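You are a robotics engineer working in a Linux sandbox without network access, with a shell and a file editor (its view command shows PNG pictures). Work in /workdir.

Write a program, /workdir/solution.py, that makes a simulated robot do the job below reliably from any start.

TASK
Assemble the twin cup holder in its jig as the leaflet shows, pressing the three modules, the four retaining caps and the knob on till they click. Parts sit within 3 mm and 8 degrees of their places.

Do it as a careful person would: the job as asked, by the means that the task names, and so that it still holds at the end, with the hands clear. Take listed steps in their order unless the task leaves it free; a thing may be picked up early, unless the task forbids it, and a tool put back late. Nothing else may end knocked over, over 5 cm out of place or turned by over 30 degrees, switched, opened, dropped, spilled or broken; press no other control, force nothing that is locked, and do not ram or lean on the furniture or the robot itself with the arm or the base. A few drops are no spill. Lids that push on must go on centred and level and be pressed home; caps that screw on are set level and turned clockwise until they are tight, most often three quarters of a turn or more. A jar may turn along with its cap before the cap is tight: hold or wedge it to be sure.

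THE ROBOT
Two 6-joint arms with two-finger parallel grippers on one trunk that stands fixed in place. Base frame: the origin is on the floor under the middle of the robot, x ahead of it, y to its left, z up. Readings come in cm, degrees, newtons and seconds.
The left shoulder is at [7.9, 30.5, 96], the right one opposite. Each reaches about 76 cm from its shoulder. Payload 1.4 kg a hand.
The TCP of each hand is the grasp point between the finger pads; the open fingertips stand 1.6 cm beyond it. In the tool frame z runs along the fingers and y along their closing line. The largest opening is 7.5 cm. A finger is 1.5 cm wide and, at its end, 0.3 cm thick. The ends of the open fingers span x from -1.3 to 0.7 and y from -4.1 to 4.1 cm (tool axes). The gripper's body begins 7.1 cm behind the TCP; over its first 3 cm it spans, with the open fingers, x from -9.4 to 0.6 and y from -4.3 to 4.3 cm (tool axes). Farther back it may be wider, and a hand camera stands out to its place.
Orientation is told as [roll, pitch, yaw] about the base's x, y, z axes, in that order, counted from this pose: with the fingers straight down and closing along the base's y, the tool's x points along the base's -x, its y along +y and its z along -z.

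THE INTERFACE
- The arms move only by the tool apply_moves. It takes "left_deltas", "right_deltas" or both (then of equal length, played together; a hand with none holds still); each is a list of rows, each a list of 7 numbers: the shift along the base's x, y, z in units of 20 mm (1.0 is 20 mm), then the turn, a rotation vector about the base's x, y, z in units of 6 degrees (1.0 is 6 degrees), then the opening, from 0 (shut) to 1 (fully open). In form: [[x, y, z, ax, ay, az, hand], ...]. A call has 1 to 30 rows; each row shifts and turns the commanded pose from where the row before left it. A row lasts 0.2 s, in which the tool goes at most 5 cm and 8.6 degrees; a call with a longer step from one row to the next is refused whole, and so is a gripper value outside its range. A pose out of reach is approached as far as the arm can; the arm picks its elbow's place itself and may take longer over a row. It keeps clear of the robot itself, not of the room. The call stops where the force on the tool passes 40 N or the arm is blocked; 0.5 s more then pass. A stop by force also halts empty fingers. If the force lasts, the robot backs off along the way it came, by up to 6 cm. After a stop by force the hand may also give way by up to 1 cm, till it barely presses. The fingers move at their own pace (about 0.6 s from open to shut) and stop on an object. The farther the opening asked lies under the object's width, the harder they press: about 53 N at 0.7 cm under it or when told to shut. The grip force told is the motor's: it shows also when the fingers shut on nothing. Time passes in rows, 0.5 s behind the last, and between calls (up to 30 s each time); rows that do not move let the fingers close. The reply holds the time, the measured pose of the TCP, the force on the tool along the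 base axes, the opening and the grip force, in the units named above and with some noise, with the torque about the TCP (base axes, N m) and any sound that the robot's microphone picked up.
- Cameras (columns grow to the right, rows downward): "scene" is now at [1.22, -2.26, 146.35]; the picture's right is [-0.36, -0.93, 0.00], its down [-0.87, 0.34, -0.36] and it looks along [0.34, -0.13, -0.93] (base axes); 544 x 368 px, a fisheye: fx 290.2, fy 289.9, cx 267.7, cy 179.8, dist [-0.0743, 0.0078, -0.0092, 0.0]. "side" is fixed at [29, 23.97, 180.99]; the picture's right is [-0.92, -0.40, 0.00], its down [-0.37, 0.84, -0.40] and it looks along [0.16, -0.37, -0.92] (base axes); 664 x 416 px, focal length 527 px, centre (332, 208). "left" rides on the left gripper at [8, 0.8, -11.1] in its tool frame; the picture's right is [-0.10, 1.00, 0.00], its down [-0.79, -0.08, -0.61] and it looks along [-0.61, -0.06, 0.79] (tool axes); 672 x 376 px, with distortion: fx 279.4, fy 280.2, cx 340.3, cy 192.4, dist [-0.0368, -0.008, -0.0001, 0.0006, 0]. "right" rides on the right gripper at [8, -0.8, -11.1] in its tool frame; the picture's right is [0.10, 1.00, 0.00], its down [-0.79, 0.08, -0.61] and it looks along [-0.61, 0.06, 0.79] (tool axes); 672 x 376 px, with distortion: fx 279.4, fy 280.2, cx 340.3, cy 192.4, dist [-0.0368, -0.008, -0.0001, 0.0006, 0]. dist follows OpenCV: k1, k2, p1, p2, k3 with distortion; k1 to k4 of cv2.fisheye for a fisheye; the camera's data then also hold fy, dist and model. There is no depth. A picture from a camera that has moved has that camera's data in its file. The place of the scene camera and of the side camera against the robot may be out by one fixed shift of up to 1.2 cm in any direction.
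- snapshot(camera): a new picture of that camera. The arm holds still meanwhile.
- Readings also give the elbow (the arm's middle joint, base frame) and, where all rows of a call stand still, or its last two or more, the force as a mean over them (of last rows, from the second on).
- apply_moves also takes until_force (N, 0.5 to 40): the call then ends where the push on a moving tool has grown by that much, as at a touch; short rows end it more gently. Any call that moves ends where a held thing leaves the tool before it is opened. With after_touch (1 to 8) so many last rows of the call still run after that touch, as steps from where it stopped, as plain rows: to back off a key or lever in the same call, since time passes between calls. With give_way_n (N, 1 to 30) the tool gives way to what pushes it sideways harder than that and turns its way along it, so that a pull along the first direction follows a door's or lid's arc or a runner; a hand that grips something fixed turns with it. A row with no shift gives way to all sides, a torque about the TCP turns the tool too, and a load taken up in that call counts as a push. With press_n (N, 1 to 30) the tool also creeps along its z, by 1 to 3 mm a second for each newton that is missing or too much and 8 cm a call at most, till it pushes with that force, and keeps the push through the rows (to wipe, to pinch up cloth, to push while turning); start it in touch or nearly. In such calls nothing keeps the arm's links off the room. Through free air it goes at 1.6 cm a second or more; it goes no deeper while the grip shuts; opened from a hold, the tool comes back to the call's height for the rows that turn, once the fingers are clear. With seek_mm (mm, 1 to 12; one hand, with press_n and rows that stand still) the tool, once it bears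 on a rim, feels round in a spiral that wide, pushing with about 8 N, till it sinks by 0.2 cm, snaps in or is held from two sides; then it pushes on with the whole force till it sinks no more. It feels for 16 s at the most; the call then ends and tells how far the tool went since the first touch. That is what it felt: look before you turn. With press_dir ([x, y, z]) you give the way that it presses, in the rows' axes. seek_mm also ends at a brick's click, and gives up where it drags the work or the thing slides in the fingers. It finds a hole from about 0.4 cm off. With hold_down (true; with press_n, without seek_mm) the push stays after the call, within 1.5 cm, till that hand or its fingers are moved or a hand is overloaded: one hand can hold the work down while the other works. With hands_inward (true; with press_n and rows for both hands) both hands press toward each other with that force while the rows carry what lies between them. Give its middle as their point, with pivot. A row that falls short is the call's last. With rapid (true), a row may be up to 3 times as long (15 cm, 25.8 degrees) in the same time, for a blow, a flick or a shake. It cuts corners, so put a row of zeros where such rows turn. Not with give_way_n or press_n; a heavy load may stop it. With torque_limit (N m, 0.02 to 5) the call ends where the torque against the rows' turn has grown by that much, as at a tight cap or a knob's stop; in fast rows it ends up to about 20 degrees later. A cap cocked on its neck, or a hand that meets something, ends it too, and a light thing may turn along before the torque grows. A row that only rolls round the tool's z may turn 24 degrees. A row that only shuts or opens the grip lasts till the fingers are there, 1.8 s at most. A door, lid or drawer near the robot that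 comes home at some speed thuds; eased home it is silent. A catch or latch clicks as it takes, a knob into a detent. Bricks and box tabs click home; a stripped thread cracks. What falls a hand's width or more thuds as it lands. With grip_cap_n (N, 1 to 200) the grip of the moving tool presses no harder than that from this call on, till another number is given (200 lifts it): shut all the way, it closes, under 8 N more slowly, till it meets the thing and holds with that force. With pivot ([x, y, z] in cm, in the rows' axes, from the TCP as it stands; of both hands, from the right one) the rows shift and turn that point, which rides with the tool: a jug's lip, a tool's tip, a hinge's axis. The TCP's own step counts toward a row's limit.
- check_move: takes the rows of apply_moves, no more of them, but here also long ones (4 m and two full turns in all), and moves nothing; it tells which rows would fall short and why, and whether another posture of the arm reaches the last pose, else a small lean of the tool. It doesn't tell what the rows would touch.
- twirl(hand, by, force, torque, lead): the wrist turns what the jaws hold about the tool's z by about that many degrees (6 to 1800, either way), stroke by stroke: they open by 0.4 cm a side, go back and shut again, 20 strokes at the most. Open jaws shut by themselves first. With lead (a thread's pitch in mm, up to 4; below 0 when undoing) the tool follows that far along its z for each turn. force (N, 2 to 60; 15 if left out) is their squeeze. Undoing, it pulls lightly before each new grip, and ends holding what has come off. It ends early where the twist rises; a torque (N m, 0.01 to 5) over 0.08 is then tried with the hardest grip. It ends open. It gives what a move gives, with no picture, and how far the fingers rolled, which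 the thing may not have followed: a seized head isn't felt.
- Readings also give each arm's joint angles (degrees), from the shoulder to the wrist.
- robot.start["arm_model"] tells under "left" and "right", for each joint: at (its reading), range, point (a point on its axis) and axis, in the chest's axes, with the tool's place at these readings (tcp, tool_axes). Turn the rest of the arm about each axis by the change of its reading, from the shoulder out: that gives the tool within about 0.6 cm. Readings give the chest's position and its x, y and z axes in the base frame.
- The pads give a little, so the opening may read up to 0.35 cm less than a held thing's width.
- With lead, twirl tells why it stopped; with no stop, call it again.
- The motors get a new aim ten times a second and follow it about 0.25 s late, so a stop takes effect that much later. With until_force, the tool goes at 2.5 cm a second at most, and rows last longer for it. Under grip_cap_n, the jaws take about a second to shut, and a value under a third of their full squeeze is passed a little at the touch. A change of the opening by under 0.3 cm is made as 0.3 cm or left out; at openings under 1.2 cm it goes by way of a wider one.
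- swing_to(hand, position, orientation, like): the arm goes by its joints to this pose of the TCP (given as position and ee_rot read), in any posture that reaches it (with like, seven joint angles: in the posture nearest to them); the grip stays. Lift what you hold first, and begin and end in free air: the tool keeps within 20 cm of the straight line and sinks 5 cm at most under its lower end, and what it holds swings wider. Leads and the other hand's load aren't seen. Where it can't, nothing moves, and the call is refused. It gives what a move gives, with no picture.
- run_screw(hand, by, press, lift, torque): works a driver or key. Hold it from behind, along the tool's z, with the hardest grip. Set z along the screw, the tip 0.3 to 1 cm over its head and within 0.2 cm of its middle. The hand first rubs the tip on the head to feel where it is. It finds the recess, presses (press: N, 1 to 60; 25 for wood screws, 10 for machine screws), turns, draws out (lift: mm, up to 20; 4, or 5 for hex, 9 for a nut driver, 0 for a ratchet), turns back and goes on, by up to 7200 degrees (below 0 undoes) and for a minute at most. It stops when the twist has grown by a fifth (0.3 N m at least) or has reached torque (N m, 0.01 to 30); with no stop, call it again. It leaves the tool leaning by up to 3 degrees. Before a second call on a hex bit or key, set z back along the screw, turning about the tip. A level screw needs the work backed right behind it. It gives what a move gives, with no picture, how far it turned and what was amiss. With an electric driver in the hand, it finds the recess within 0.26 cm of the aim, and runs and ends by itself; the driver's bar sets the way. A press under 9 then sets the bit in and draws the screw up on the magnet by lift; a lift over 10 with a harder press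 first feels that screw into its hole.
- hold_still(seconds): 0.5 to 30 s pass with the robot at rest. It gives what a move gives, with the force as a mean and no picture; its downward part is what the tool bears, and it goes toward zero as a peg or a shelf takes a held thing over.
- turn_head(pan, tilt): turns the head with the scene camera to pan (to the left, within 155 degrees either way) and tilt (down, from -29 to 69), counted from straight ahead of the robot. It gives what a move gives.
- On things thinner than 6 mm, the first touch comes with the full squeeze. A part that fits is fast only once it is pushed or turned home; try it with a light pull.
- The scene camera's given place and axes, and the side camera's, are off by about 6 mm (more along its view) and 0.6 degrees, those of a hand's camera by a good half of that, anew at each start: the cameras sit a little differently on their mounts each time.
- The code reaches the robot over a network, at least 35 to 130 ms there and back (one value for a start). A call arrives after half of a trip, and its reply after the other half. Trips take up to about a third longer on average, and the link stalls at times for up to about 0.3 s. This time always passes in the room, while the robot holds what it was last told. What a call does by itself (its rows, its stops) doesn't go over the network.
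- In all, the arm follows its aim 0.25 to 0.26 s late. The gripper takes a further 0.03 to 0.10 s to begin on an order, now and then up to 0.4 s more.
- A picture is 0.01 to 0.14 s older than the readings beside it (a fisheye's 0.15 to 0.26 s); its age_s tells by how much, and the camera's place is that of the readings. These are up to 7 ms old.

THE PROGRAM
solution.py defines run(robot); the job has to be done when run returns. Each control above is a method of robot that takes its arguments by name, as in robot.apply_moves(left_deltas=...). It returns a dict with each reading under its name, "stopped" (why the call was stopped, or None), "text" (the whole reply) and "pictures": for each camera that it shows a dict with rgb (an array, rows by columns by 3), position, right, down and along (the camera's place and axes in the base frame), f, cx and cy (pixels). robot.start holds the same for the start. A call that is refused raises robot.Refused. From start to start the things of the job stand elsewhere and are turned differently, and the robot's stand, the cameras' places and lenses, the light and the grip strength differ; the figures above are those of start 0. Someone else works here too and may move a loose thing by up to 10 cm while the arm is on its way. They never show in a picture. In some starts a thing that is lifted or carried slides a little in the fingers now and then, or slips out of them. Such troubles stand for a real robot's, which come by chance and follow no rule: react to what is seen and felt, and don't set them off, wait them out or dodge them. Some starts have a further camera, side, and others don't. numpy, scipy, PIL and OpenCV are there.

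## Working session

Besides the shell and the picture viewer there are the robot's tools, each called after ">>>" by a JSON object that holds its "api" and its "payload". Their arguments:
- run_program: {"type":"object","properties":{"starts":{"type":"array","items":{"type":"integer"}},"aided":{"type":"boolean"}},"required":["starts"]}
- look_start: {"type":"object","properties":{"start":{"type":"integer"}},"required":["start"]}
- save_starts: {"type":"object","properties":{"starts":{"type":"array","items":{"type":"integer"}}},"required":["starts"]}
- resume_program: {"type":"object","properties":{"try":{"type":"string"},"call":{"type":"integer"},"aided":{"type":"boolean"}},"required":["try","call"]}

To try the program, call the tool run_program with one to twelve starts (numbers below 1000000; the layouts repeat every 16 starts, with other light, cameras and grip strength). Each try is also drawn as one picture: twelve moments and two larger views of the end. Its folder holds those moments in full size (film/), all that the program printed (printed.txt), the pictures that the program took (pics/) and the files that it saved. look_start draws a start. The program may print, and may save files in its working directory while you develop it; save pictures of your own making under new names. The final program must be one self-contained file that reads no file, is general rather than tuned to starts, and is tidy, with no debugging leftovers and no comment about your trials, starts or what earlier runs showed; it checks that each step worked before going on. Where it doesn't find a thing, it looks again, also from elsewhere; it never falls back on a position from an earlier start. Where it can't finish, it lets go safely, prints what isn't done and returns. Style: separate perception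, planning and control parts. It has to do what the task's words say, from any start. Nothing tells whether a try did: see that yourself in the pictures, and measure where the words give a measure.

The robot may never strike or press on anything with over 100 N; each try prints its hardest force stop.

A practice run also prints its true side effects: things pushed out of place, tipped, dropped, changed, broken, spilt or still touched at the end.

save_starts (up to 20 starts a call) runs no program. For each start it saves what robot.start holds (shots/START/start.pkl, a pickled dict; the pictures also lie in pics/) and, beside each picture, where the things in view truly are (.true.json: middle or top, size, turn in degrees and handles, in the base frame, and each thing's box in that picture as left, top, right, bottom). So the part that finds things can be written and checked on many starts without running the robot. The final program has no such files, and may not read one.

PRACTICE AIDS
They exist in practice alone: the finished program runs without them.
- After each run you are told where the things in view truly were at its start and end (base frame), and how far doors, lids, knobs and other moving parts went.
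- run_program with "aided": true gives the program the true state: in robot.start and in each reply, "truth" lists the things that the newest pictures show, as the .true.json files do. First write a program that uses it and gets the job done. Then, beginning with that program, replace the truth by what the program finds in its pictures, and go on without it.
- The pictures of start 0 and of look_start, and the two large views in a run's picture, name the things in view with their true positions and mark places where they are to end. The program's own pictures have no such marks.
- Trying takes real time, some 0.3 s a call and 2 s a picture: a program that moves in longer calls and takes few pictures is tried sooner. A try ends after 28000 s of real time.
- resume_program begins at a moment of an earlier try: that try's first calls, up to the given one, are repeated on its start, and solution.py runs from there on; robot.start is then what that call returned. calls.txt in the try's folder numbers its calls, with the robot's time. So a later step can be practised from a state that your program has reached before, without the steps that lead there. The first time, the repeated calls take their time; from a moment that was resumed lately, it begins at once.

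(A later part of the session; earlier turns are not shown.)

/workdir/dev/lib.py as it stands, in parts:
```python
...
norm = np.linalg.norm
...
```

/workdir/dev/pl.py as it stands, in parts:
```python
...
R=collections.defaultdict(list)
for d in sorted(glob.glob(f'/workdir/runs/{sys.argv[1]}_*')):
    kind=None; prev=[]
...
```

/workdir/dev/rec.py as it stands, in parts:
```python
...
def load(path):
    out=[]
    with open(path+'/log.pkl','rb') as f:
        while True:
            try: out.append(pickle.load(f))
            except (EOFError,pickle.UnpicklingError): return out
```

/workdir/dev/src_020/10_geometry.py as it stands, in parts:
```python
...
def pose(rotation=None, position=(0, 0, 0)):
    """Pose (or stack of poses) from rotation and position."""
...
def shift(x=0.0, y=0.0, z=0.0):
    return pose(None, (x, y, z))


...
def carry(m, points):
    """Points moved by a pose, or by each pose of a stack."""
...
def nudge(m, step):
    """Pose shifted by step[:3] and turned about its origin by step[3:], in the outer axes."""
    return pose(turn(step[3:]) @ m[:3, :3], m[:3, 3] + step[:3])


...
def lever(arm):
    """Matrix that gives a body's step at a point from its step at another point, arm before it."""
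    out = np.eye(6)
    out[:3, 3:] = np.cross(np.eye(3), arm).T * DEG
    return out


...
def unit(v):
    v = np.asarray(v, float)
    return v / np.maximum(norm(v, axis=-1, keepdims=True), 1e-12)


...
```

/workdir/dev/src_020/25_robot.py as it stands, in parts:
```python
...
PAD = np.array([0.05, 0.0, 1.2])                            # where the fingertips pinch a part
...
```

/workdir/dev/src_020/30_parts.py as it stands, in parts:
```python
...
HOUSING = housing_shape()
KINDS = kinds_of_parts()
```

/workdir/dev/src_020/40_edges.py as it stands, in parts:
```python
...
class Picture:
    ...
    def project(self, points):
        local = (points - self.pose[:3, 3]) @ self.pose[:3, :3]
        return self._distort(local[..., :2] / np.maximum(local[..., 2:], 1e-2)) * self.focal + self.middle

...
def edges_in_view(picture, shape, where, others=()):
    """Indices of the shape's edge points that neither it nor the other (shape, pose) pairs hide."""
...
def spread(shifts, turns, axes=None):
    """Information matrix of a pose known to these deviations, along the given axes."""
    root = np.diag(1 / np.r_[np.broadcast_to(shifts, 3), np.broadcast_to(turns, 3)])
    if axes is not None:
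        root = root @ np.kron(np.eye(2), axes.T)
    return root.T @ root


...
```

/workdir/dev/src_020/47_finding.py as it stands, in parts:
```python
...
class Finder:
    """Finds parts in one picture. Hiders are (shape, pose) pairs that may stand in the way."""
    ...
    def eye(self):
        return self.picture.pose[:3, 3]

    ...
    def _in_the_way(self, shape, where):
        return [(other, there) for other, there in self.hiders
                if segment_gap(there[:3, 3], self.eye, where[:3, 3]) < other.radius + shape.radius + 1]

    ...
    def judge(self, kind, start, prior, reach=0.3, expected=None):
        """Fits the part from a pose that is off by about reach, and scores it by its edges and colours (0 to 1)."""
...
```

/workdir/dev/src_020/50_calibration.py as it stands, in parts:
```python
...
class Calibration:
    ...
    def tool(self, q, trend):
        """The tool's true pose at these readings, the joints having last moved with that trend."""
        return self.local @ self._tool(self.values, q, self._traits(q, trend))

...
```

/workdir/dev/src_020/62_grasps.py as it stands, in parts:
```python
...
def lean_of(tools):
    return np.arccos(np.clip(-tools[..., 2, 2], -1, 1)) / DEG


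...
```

```bash
cd /workdir/dev && cat > /tmp/t.py <<'EOF'
from vf import *
D=pickle.load(open('hd.pkl','rb')); rng=np.random.default_rng(1)
def match(finder,kind,where,poses,field,n=160):
    p,shape=finder.picture,kind.shape
    index=edges_in_view(p,shape,where,finder._in_the_way(shape,where)); index=index[::len(index)//n+1]
    _,normals=p.normals(carry(where,shape.points[index]),shape.tangents[index]@where[:3,:3].T)
    c,r=np.clip(p.project(carry(poses,shape.points[index]))+.5,0,p.size-1).astype(int).T
    a=2*np.arctan2(normals[:,1],normals[:,0])
    return (np.cos(a)@field[0][r,c]+np.sin(a)@field[1][r,c])/len(index)
res=[]
for d in D:
    if d['kind']!='bezel': continue
    kind=KINDS['bezel']; tool=d['tool']; p=d['pic']; finder=Finder(p,[(HOUSING,d['fixed'][0][1])]); out=[]
    for trial in range(3):
        now=tool@d['init']; pinch=carry(tool,PAD); y=tool[:3,1]; x=unit(np.cross(y,now[:3,2])); ax=np.array([x,y,now[:3,2]]).T
        if trial:
            s=rng.normal(0,1,6)*[.4,.03,.1,3,3,1]; now=shift(*pinch)@nudge(np.eye(4),np.r_[ax@s[:3],ax@s[3:]])@shift(*-pinch)@now
        about=lever(pinch-now[:3,3]); prior=about.T@spread((.4,.05,.4),(4,5,4),tool[:3,:3])@about
        t0=time.process_time()
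        def poses(S): return shift(*pinch)@pose(Rotation.from_rotvec(S[:,3:]@ax.T,degrees=True).as_matrix(),S[:,:3]@ax.T)@shift(*-pinch)@now
        field=[cv2.GaussianBlur(f,(0,0),1.5) for f in finder.edges]
        sig=np.array([.5,.05,.12,4,4,1.3]); S=rng.normal(0,1,(4000,6))*sig*np.where(rng.random((4000,1))<.25,[1,1,1,3,2,1],1)
        for shrink in (.3,.15,.07):
            sc=match(finder,kind,now,poses(S),field); top=S[np.argsort(-sc)[:100]]
            S=np.vstack([top,np.repeat(top,20,0)+rng.normal(0,1,(2000,6))*sig*shrink])
        sc=match(finder,kind,now,poses(S),field); top=S[np.argsort(-sc)]; ch=[]
        for s in top:
            if len(ch)<6 and all(norm((s-c)/sig)>.6 for c in ch): ch.append(s)
        R=[finder.judge(kind,w,prior,.15).fit for w in poses(np.array(ch))]; k=int(np.argmax([r.support for r in R]))
        out.append(f'{R[k].support:.2f}({k})'); res.append(R[k].support)
    print(d['name'],'lean',round(lean_of(tool)),d['sup'],'->',*out,round(time.process_time()-t0,1))
print(np.mean(np.array(res)>.55))
EOF
python - < /tmp/t.py
```

```text
020/17#304 lean 10 0.7 -> 0.74(4) 0.74(4) 0.74(1) 0.4
020/17#321 lean 17 0.58 -> 0.62(3) 0.62(3) 0.62(3) 0.5
020/18#281 lean 43 0.2 -> 0.66(4) 0.67(1) 0.67(4) 0.5
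020/18#285 lean 38 0.68 -> 0.69(4) 0.68(0) 0.69(4) 0.4
020/19#250 lean 49 0.3 -> 0.75(1) 0.75(2) 0.74(0) 0.8
020/19#252 lean 50 0.7 -> 0.70(5) 0.70(4) 0.70(3) 0.6
020/19#254 lean 18 0.65 -> 0.68(3) 0.68(1) 0.68(0) 0.4
020/20#307 lean 24 0.34 -> 0.68(2) 0.68(2) 0.68(0) 0.9
020/20#313 lean 50 0.37 -> 0.77(2) 0.77(4) 0.77(2) 0.5
020/20#315 lean 33 0.64 -> 0.74(2) 0.74(1) 0.74(2) 0.7
020/20#317 lean 15 0.77 -> 0.76(5) 0.76(1) 0.76(3) 0.5
020/20#347 lean 15 0.78 -> 0.77(4) 0.77(5) 0.77(3) 0.4
020/20#354 lean 1 0.71 -> 0.72(3) 0.72(0) 0.72(0) 0.4
020/20#356 lean 30 0.58 -> 0.60(3) 0.61(3) 0.59(4) 0.5
020/20#360 lean 20 0.75 -> 0.74(1) 0.74(3) 0.74(1) 0.4
020/22#252 lean 15 0.65 -> 0.73(1) 0.73(3) 0.73(3) 0.4
020/25#275 lean 9 0.73 -> 0.73(1) 0.73(3) 0.73(4) 0.5
020/27#317 lean 45 0.73 -> 0.79(2) 0.78(0) 0.79(0) 0.5
020/27#319 lean 32 0.42 -> 0.68(0) 0.71(0) 0.71(0) 0.6
1.0
```

```bash
cd /workdir/dev; cat st.py | head -40; python st.py 020
```

```text
"""python st.py RUN..: insertion attempts that needed more than the first touch"""
import sys,glob,re,collections
C=collections.defaultdict(collections.Counter)
for run in sys.argv[1:]:
  for d in sorted(glob.glob(f'/workdir/runs/{run}_*')):
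    cur=[]
    for l in open(d+'/out.txt'):
        w=l.split()
        if len(w)<2: continue
        if w[1] in('hover','touch','stir','seen','bias','peck'): cur.append((w[1],' '.join(w[2:])))
        if w[1]=='ATTEMPT':
            k=w[2]; n=sum(c[0] in('stir','peck') for c in cur); C[k][(n,w[-2][0],w[-1][0])]+=1
            if (n or w[-1]!='True') and '-v' in sys.argv and not (k=='ring' and 'start2' in d): print(d[-10:],w[0],k,*[c[0][0]+c[1] for c in cur],w[-2:])
            cur=[]
for k,c in C.items(): print(k,dict(c))
mat {(2, 'F', 'F'): 7, (0, 'T', 'T'): 13, (1, 'T', 'T'): 2}
grip {(0, 'T', 'T'): 42, (0, 'F', 'F'): 10}
dimmer {(2, 'F', 'F'): 6, (0, 'T', 'T'): 3, (1, 'T', 'T'): 4}
lamp {(2, 'F', 'F'): 1, (0, 'T', 'T'): 5, (1, 'T', 'T'): 2}
charger {(0, 'T', 'T'): 7, (2, 'F', 'F'): 4}
ring {(2, 'F', 'F'): 39, (0, 'T', 'T'): 13, (2, 'T', 'T'): 1, (1, 'T', 'F'): 2}
bezel {(2, 'F', 'F'): 7, (0, 'T', 'T'): 6, (2, 'T', 'F'): 1, (0, 'T', 'F'): 1, (1, 'T', 'F'): 2, (1, 'T', 'T'): 1}
cap {(2, 'T', 'T'): 4, (2, 'F', 'F'): 13, (0, 'T', 'T'): 15, (1, 'T', 'T'): 5, (2, 'T', 'F'): 1}
knob {(0, 'T', 'F'): 1, (2, 'F', 'F'): 10, (2, 'T', 'T'): 1, (0, 'T', 'T'): 3, (1, 'T', 'T'): 2}
```

```bash
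cd /workdir/dev && cat > at.py <<'EOF'
"""at.py RUN kind: one line per insertion attempt"""
import sys,glob,re
for d in sorted(glob.glob(f'/workdir/runs/{sys.argv[1]}_*')):
    kind=None; cur=[]
    for l in open(d+'/out.txt'):
        w=l.replace('[','').replace(']','').split()
        if len(w)<2: continue
        if w[1]=='plan':
            kind=w[2]; cur=[]
            if kind==sys.argv[2] and 'None' not in w: print(d.split('start')[1],w[0],*w[3:7],'pl',w[w.index('place')+1],'pad',*w[-3:])
        if kind!=sys.argv[2]: continue
        if w[1]=='held': sup=w[2]+':'+w[3]
        if w[1]=='resting': cur.append('rest'+w[2])
        if w[1] in('hover','touch','seen','sunk') or (w[1]=='stir' and '-s' in sys.argv): cur.append(w[1][0]+'('+' '.join(w[-3:])+')')
        if w[1]=='ATTEMPT': print('   ',*cur,sup,w[-2][0]+w[-1][0]); cur=[]
EOF
python at.py 020 ring
```

```text
17 1068 right lean 30 30 pl 0 pad -2.02 3.51 .69
    h(.12 .05 .23) t(.02 .01 -.21) s(.17 -.02 .06) #244:.91 FF
    h(-.04 .06 .40) t(-.20 .16 -.05) s(-.14 -.09 .01) #248:.85 FF
    h(.26 .03 .51) t(.20 -.04 .05) s(.45 -.22 .17) #252:.93 FF
    h(.05 .10 .45) t(-.12 .20 -.12) s(-.02 .17 -.03) #256:.92 FF
    h(.16 -.15 .48) t(.00 -.29 -.06) s(.14 -.33 -.03) #260:.91 FF
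    h(.01 .10 .54) t(-.16 .23 -.01) s(-.05 .17 .02) #264:.90 FF
17 1191 right lean 25 25 pl 1 pad -2.03 -3.51 .66
    h(.05 -.15 .25) t(.01 -.24 -.20) s(.17 -.13 .01) #272:.91 FF
    h(.00 -.05 .26) t(-.17 .04 -.34) s(-.12 .06 -.34) #276:.91 TT
17 1244 left lean 25 25 pl 0 pad -2.86 -2.86 .66
    h(.07 .02 .26) t(.04 -.01 -.13) s(.28 -.00 .03) #289:.95 FF
    h(-.02 .01 .23) t(-.04 -.03 -.12) s(.17 .38 -.09) #293:.97 FF
    h(.01 -.17 .38) t(-.20 -.18 -.38) s(-.13 -.02 -.32) #297:.91 TT
18 1004 right lean 15 15 pl 1 pad 2.03 3.51 .59
    h(.10 -.14 .30) t(.12 -.07 .04) s(.24 -.25 .15) #223:.89 FF
    h(.02 -.03 .21) t(.08 -.13 .01) s(.11 -.29 .11) #227:.84 FF
    h(.02 .00 .48) t(-.04 .15 -.26) s(.02 -.05 -.27) #231:.91 TT
18 1067 left lean 20 20 pl 0 pad -4.05 .00 .63
    h(.07 -.10 .41) t(-.02 -.03 -.15) s(.11 -.35 .07) #241:.95 FF
    h(-.01 -.05 .22) t(-.07 -.06 -.22) s(.35 .06 -.11) #245:.97 FF
    h(-.05 -.09 .31) t(-.10 -.11 -.06) s(-.12 -.09 -.06) #249:.97 FF
    h(.19 -.03 .43) t(.26 -.22 -.17) s(.09 -.40 .16) #253:.96 FF
    h(.02 -.08 .30) t(-.03 -.30 -.00) s(.18 -.22 .18) #257:.98 FF
    h(-.03 .07 .23) t(.04 -.38 .00) s(.01 -.50 .14) #261:.97 FF
18 1202 left lean 10 10 pl 0 pad -3.91 1.05 .55
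18 1220 left lean 10 10 pl 0 pad -3.91 -1.05 .55
    h(.15 .03 .47) t(.24 .03 -.19) s(.48 .21 .22) #271:.87 TF
    h(-.04 .00 -.16) t(-.10 -.02 -.41) s(-.03 -.09 -.38) #275:.85 TT
19 1008 right lean 15 15 pl 1 pad 3.91 1.05 .59
    h(-.10 -.16 .49) t(-.06 .01 -.09) s(-.06 -.30 .04) #223:.94 FF
    h(-.04 -.06 .46) t(.08 .16 -.34) s(.02 .15 -.34) #227:.89 TT
19 1082 right lean 15 15 pl 0 pad 4.05 .00 .59
    h(-.14 .09 .34) t(.04 .17 -.10) s(-.09 .17 .06) #240:.98 FF
    h(-.16 -.10 .38) t(.14 -.16 -.39) s(.12 -.06 -.36) #244:.90 TT
20 1013 left lean 20 20 pl 0 pad 4.05 .00 .63
    h(-.03 .01 .24) t(.03 -.17 -.39) s(.03 -.06 -.35) #228:.91 TT
20 1071 right lean 15 15 pl 1 pad 3.51 2.02 .59
    h(-.08 -.12 .27) t(-.07 -.04 -.00) s(.13 -.12 .10) #241:.94 FF
    h(-.14 -.07 .49) t(-.16 .14 -.17) s(-.34 .12 .01) #245:.95 FF
    h(.06 -.16 .17) t(.11 -.11 -.03) s(.06 -.38 .05) #249:.94 FF
    h(-.04 .04 .50) t(-.01 .30 -.13) s(-.06 .23 -.02) #253:.93 FF
    h(.02 -.16 .36) t(-.01 -.04 -.05) s(.02 -.14 .06) #257:.94 FF
    h(.05 .01 .36) t(.13 .17 -.18) s(-.02 .10 -.03) #261:.94 FF
20 1193 right lean 15 15 pl 1 pad 4.05 .00 .59
    h(.03 -.02 .26) t(-.07 .03 -.07) s(-.02 .09 -.04) #270:.91 FF
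    h(.05 -.08 .16) t(.00 -.04 -.04) s(.27 .01 .03) #274:.89 FF
    h(-.05 -.12 .26) t(-.20 -.05 -.20) s(.02 .12 -.04) #278:.90 FF
    h(.04 -.13 .15) t(-.08 -.11 -.10) s(.17 -.01 .00) #282:.91 FF
    h(-.08 -.05 .22) t(-.21 .03 -.15) s(-.24 .01 -.11) #286:.88 TF
    h(.13 -.04 .20) t(.13 .08 -.07) s(.25 .01 -.02) #290:.87 FF
20 1331 right lean 10 10 pl 1 pad 4.05 .00 .55
    h(-.14 .11 .48) t(-.04 .14 -.06) s(-.36 -.11 -.03) #299:.94 FF
    h(-.06 .06 .16) t(.04 -.01 -.40) s(.12 -.01 -.40) #303:.90 TT
22 1169 right lean 15 15 pl 1 pad 1.05 -3.91 .59
    h(-.11 .11 .42) t(.12 -.01 -.33) s(.15 -.02 -.31) #232:.93 TT
22 1231 right lean 15 15 pl 0 pad -3.51 2.02 .59
    h(.14 -.05 .44) t(-.11 .10 -.44) s(-.09 -.00 -.36) #244:.92 TT
25 1031 left lean 25 25 pl 0 pad -2.86 -2.86 .66
    h(.05 .02 .30) t(-.05 .02 -.07) s(-.09 -.29 -.01) #246:.99 FF
    h(-.09 .16 .07) t(-.22 .15 -.23) s(-.23 .02 -.03) #250:.97 FF
    h(.10 -.03 .18) t(.07 -.09 -.12) s(.36 -.28 .33) #254:.91 FF
    h(-.01 -.03 .50) t(-.21 .01 -.38) s(-.10 .13 -.30) #258:.95 TT
25 1152 right lean 15 15 pl 1 pad -2.02 3.51 .59
    h(.06 -.08 .24) t(-.12 -.06 -.33) s(-.10 .05 -.31) #270:.92 TT
27 1106 right lean 10 10 pl 1 pad -.00 -4.05 .55
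    h(-.07 -.00 .13) t(-.41 .19 -.06) s(-.55 .13 .12) #254:.89 FF
    h(.00 -.05 -.01) t(-.19 .05 -.50) s(-.22 .17 -.26) #258:.92 TT
27 1212 right lean 10 10 pl 0 pad 4.05 .00 .55
27 1236 right lean 10 10 pl 0 pad -2.03 -3.51 .55
    h(.11 .13 .37) t(.39 .46 -.02) s(1.02 .97 .12) #273:.94 FF
    h(-.09 -.01 .03) t(-.09 .09 -.15) s(-.05 .02 -.05) #277:.97 FF
    h(.15 .10 .23) t(.18 .17 .10) s(.61 .52 .20) #281:.95 FF
    h(.03 .08 .23) t(-.03 .05 -.06) s(-.08 .02 -.05) #285:.97 FF
    h(.08 -.08 -.36) t(.08 -.04 -.46) s(.12 -.05 -.36) #289:.94 TT
```

```bash
cd /workdir/dev && python at.py 020 cap | cut -c1-150 | awk '/^[0-9]/{if(n>1)printf "%s",buf; buf=$0"\n"; n=0; next}{buf=buf $0"\n"; n++}END{if(n>1)printf "%s",buf}'; python at.py 020 knob | cut -c1-150
```

```text
17 1483 right lean 20 20 pl 1 pad .00 .00 .75
    h(.03 -.11 .47) t(.02 -.01 -.03) s(.19 -.28 -.13) #355:.84 FF
    h(.04 -.15 .31) t(.02 -.05 -.12) s(.08 -.29 -.14) #359:.87 FF
    h(.04 -.04 .27) t(-.05 -.00 -.10) s(.01 -.19 -.04) #363:.90 FF
    h(.08 .00 .46) t(.05 .23 -.38) s(.04 .12 -.70) s(.17 .12 -.68) #369:.77 TT
18 1489 right lean 15 15 pl 2 pad .00 .00 .75
    rest.14 h(.33 .08 -.11) t(.39 .16 -.23) s(.67 .35 .00) #338:.91 FF
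    h(-.14 -.05 -.12) t(.15 .09 -.18) s(.79 .48 .62) #342:.88 FF
    h(-.24 -.24 -.10) t(-.34 -.25 -.21) s(-.07 .22 .22) #346:.92 FF
    h(.09 -.05 .33) t(.01 -.01 -.18) s(.01 -.06 -.58) #353:1.00 TT
18 1619 right lean 30 30 pl 0 pad .00 .00 .75
    h(-.04 .13 .34) t(-.04 .08 .06) s(-.12 .55 .04) #366:.59 FF
    h(-.07 .14 .03) t(.01 .10 -.12) s(-.10 .61 .00) #370:.69 FF
    h(-.02 -.04 .13) t(-.06 -.09 -.14) s(-.23 .14 -.01) #374:.82 FF
    h(.12 .10 .16) t(.29 -.06 -.75) s(.13 -.17 -.61) #380:.79 TT
19 1393 right lean 25 25 pl 0 pad .00 .00 .75
    rest.23 h(-.05 .02 -.02) t(-.05 .10 -.24) s(.26 .14 -.14) #320:.97 FF
    h(.04 -.11 .44) t(-.05 -.01 -.25) s(.18 -.06 -.72) #324:.95 TT
20 1933 left lean 15 15 pl 2 pad .00 .00 .75
    rest.08 h(-.03 -.05 .45) t(.01 .13 -.15) s(-.11 .13 -.09) #403:.82 FF
    h(.06 -.13 .45) t(.04 .06 -.18) s(.03 -.06 -.83) s(.06 -.09 -.71) #407:.63 TT
22 1556 right lean 25 25 pl 0 pad .00 .00 .75
    rest-.09 h(.01 -.13 .40) t(.01 .03 -.07) s(.04 -.20 .02) #330:.82 FF
    h(-.01 -.03 -.06) t(.03 -.16 -.18) s(.16 -.52 -.93) s(.20 -.82 -.80) #334:.63 TF
    h(-.11 .01 -.06) t(-.12 -.08 -.20) s(.08 -.79 .33) #338:.47 FF
    rest-.03 h(.06 -.01 .28) t(.02 .10 -.69) s(.08 -.05 -.39) s(.00 .17 -.65) #346:.82 TT
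17 1687 right lean 20 20 pl 0 pad .00 .00 .85
    rest.27 h(.37 -.13 .20) t(.19 -.09 -.39) s(.23 .05 -.47) s(.10 .30 -.22) #411:.49 TF
    h(.08 -.08 .23) t(.05 -.05 -.13) s(.00 -.14 -.02) #415:.41 FF
    h(.07 .10 .23) t(-.00 .04 -.05) s(.11 -.03 -.70) #419:.83 TT
18 1725 right lean 25 25 pl 0 pad .00 .00 .85
    rest1.86 h(.11 -.09 .43) t(.09 -.19 .12) s(.07 -.41 .15) #394:.92 FF
    h(.10 .02 .25) t(.03 .03 -.00) s(.16 .16 .16) #398:.90 FF
    h(.00 -.12 .49) t(-.00 .05 .04) s(-.02 -.05 .18) #402:.88 FF
    rest1.88 h(.17 .02 .41) t(.24 .10 .15) s(.28 -.05 .16) #410:.94 FF
    h(-.01 -.03 .22) t(.00 .00 .06) s(.01 -.14 .14) #414:.92 FF
    h(.06 .04 .24) t(.08 .04 .07) s(.11 .02 .15) #418:.88 FF
18 1884 right lean 25 25 pl 0 pad .00 .00 .85
    rest.20 h(.12 .03 .35) t(-.02 .17 .01) s(.02 -.09 .00) #430:.80 FF
    h(.10 .13 .46) t(-.06 .13 -.71) s(.04 .04 -.67) #434:.90 TT
19 1502 right lean 15 15 pl 0 pad .00 .00 .85
    rest.11 h(.07 .13 .36) t(-.04 .01 -.17) s(.03 .04 -.68) #341:.67 TT
20 2125 right lean 15 15 pl 0 pad -.00 .00 .85
20 2131 right lean 15 15 pl 0 pad .00 .00 .85
    rest.15 h(-.09 -.05 .36) t(.07 -.05 -.55) s(.01 -.01 -.78) s(-.05 .08 -.74) #448:.69 TT
22 1699 right lean 15 15 pl 0 pad .00 .00 .85
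    rest.00 h(-.19 .06 .38) t(-.21 -.08 -.04) s(-.26 .10 .04) #361:.68 FF
    h(-.04 -.03 .25) t(.09 -.04 -.68) s(.07 .03 -.63) #365:.73 TT
25 1441 right lean 10 10 pl 0 pad .00 .00 .85
    rest.16 h(.15 -.03 .40) t(.06 .07 -.13) s(.02 -.15 .02) #364:.76 FF
    h(.08 .06 .23) t(.03 .10 -.29) s(.05 -.02 -.66) #368:.77 TT
```

```bash
cd /workdir/dev && awk '$1>=1725 && $1<=1790' ../runs/020_start18/out.txt | grep -v -E "trim|STATE" | cut -c1-120 | head -18; python vf.py 020_start18:386,390,392,394,426,434 3.2 1 330
```

```text
1725   anchor #381 .68 163 [-.66 -.24 .75 -.30 -.49 -.37]
1725   placed #382 .63 .63 65 [.02 .01 .10 -.46 .27 -.00]
1725 DONE cap
1725 plan knob right  lean 25 25 cost 2.94 place 0 .00 pad [.00 .00 .85]
1729   locate knob #383  .79 1.00 .30 [-.28 -.19 .04 .30 .29 .00]
1732  at [.07 -.06 -.06 .06 .44 .14]
1733  grip 1.91 2.10
1735   held #384 .78 49 [-.00 .03 .00 .01 -.01 -.01]
1740   anchor #385 .60 444 [-.07 -.05 .00 .17 .09 .03]
1740   held #386 .92 48 [-.01 -.00 -.01 .01 .11 -.00]
1742   anchor #387 .57 515 [.06 -.09 .00 -.05 .12 -.03]
1742   held #388 .83 48 [.00 .00 .00 .00 .01 -.00]
1752   anchor #389 .64 534 [-.11 .04 -.05 -.13 -.09 .06]
1752   held #390 .88 49 [.01 -.00 .01 .00 .01 -.00]
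1752   resting 1.86 -.55
1757   anchor #391 .61 535 [.04 .03 .05 .07 .13 -.03]
1757   held #392 .71 49 [-.00 .00 -.00 .00 .01 -.00]
1764  hover [.11 -.09 .43]
```

View /tmp/a.png

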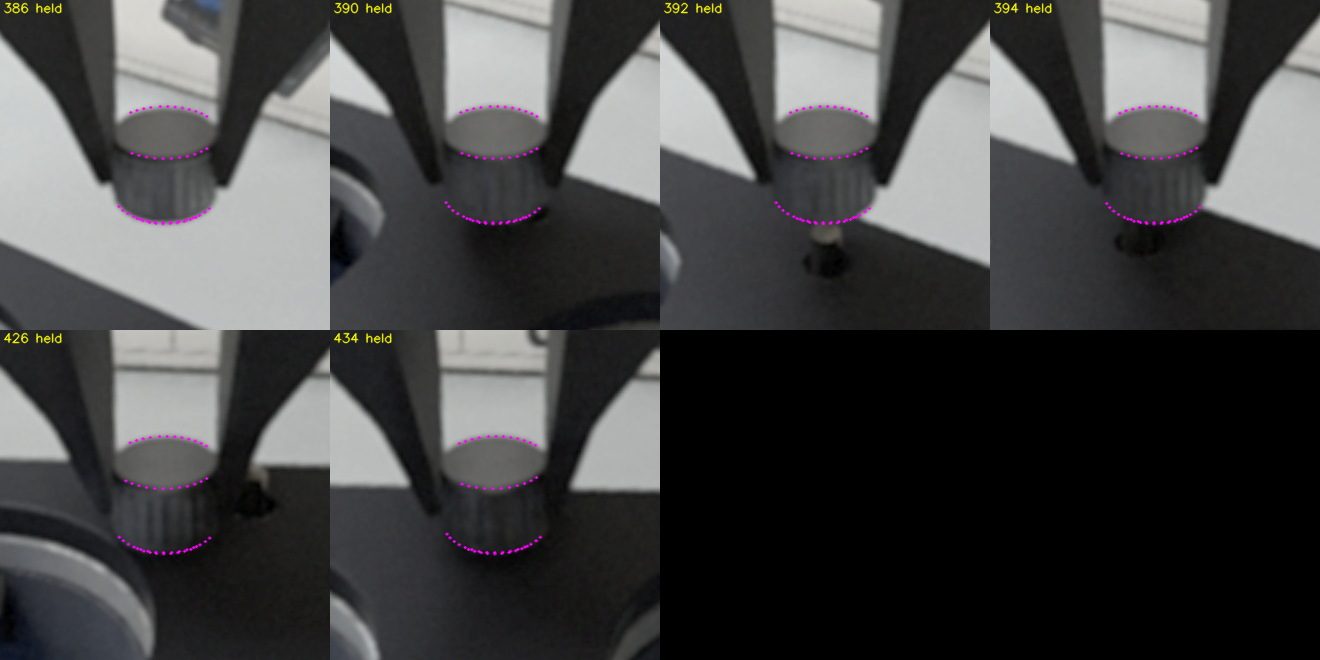

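```bash
cd /workdir/dev && python at.py 020 bezel | cut -c1-150; awk '$1>=1696 && $1<=1870' ../runs/020_start20/out.txt | grep -E "plan|anchor|SETB|held|locate" | cut -c1-110
```

```text
17 1324 right lean 12 12 pl 0 pad 5.70 -4.87 .69
    h(.07 .13 .17) t(.18 .17 -.26) s(.03 .19 .01) #312:.60 FF
    h(-.06 -.17 -.26) t(-.01 -.08 -.79) s(.08 .04 -1.30) s(-.06 -.16 -.65) #316:.69 TT
17 1387 right lean 19 20 pl 0 pad .00 .00 .63
    h(-.01 .12 .23) t(.13 -.06 -.80) s(.03 -.13 -1.38) s(.04 -.09 -1.34) #327:.60 TT
18 1354 right lean 40 40 pl 0 pad 10.56 .00 .73
    h(.05 .02 .03) t(.10 -.21 -1.05) s(.07 .01 -1.79) s(.02 -.02 -1.66) #293:.63 TT
19 1215 right lean 20 20 pl 0 pad 5.70 -4.87 .63
    h(.09 .09 .20) t(.14 -.06 -.56) s(.13 -.05 -1.92) s(-.01 -.02 -1.78) #262:.70 TT
20 1507 left lean 15 15 pl 0 pad -5.70 -4.87 .59
    h(.02 .02 .26) t(-.11 -.07 -.23) s(-.28 -.25 -2.00) s(-.34 -.27 -1.70) #325:.70 TF
    h(-.06 .04 .12) t(.04 -.10 -.25) s(.73 .99 1.35) #329:.70 FF
    h(.27 .47 1.90) t(.01 .13 -1.43) s(-.73 -.75 -2.96) s(-.35 -.25 -1.88) #333:.71 TF
    h(.64 .64 1.61) t(1.59 1.53 1.82) s(1.82 1.80 1.83) #337:.69 FF
    h(.26 .07 1.08) t(.39 -.04 .89) s(.36 -.13 .66) #341:.72 FF
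    h(-.18 -.11 .13) t(-.23 -.15 -.47) s(-.31 -.26 -2.00) s(-.41 -.23 -1.78) #345:.70 TF
20 1696 left lean 15 15 pl 0 pad -5.70 -4.87 .59
20 1759 left lean 30 30 pl 0 pad .00 .00 .69
20 1798 left lean 20 20 pl 0 pad -10.56 .00 .63
    h(-.20 -.16 .28) t(-.29 -.29 -.40) s(-.25 -.13 -.15) #366:.62 FF
    h(.05 -.03 .14) t(-.01 -.13 -.21) s(-.17 -.06 -2.01) s(-.02 -.05 -1.80) #370:.63 TT
22 1288 right lean 16 16 pl 0 pad 5.70 -4.87 .73
    h(.11 -.06 .05) t(.12 -.23 -.41) s(.02 -.41 -.20) #260:.65 FF
    h(.15 -.01 -.15) t(.17 -.17 -.50) s(-.02 -.05 -.62) s(-.08 -.02 -.27) #264:.64 TF
    h(.29 .06 .12) t(.38 -.05 -.21) s(.19 -.07 -.22) #268:.61 FF
    h(.07 .02 -.27) t(.09 -.07 -1.34) s(.09 .03 -1.81) s(.04 .10 -1.82) #272:.63 TT
25 1182 right lean 12 12 pl 0 pad 5.70 -4.87 .74
    h(-.01 -.03 .09) t(.05 -.14 -.93) s(.11 -.13 -2.05) s(.08 -.10 -1.83) #285:.68 TT
27 1795 right lean 30 30 pl 0 pad .00 .00 .69
1696 SETBACK Setback("a bezel won't go into its place")
1696 plan bezel left  lean 15 15 cost 11.83 place 0 .00 pad [-5.70 -4.87 .59]
1698   locate bezel #346  .84 1.58 1.00 [-.09 .06 -.08 .45 .25 .09]
1708   held #347 .78 571 [.01 -.03 .03 -.31 -.46 .58]
1715   anchor #348 .62 194 [-.07 .32 .67 .99 2.71 .76]
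1715   held #349 .70 569 [-.00 -.01 .00 -.01 -.00 .04]
1718   anchor #350 .63 234 [.08 -2.12 .10 1.59 .05 .44]
1718   held #351 .74 569 [.01 .00 .00 -.06 .04 .05]
1733 SETBACK Setback("the housing can't be made out")
1733 plan bezel left  lean 0 0 cost 12.35 place None .00 pad [.00 .00 .46]
1737   anchor #352 .72 159 [-.30 .24 -.10 -.25 .62 -.90]
1737   locate bezel #353 A .63 1.60 1.00 [.09 .02 .07 .53 .01 .27]
1748   held #354 .71 711 [-.11 .00 .02 -.41 -.32 .17]
1759 plan bezel left  lean 30 30 cost 7.31 place 0 .00 pad [.00 .00 .69]
1766   locate bezel #355  .70 1.52 1.00 [-.07 .18 -.08 .50 .38 -.27]
1776   held #356 .58 755 [.11 .02 -.01 -.31 -.79 .25]
1784   anchor #357 .00 0 [.00 .00 .00 .00 .00 .00]
1784   held #358 .62 841 [.02 -.01 -.01 -.00 -.20 .00]
1798 SETBACK Setback("the housing can't be made out")
1798 plan bezel left  lean 20 20 cost 8.44 place 0 .00 pad [-10.56 .00 .63]
1800   locate bezel #359  .76 1.80 1.00 [.09 .18 -.03 .67 .08 .13]
1809   held #360 .75 673 [-.16 .01 .14 -.62 -.59 -1.42]
1815   anchor #361 .73 206 [.21 .17 .10 .14 .24 .45]
1815   held #362 .63 683 [-.05 .00 .05 -.29 -.10 -.23]
1818   anchor #363 .72 258 [-.24 -.02 .21 .54 .55 .11]
1818   held #364 .64 683 [.00 -.01 -.01 -.04 .10 .04]
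1837   anchor #365 .69 251 [-.14 -.04 -.03 .31 .17 -.12]
1837   held #366 .62 672 [-.10 -.02 -.13 .67 -1.83 -.39]
1839   anchor #367 .74 243 [-.04 -.09 .07 -.24 .53 -.10]
1839   held #368 .58 674 [-.01 .00 .02 -.03 -.03 -.06]
1858   anchor #369 .87 177 [.08 .21 -.10 -.09 -.03 .26]
1858   held #370 .63 655 [-.05 -.01 -.11 .45 -.81 -.08]
1862   anchor #371 .88 198 [.07 .12 .14 .30 .42 .27]
1862 plan cap left  lean 10 10 cost .27 place 2 .00 pad [.00 .00 .75]
1869   anchor #373 .74 334 [-.16 -.01 .06 -.14 -.24 .27]
1869   locate cap #374 A .13 1.00 .30 [1.28 -.57 .00 -.02 -.01 -.00]
1869 SETBACK Setback('a cap is not where it should be')
```

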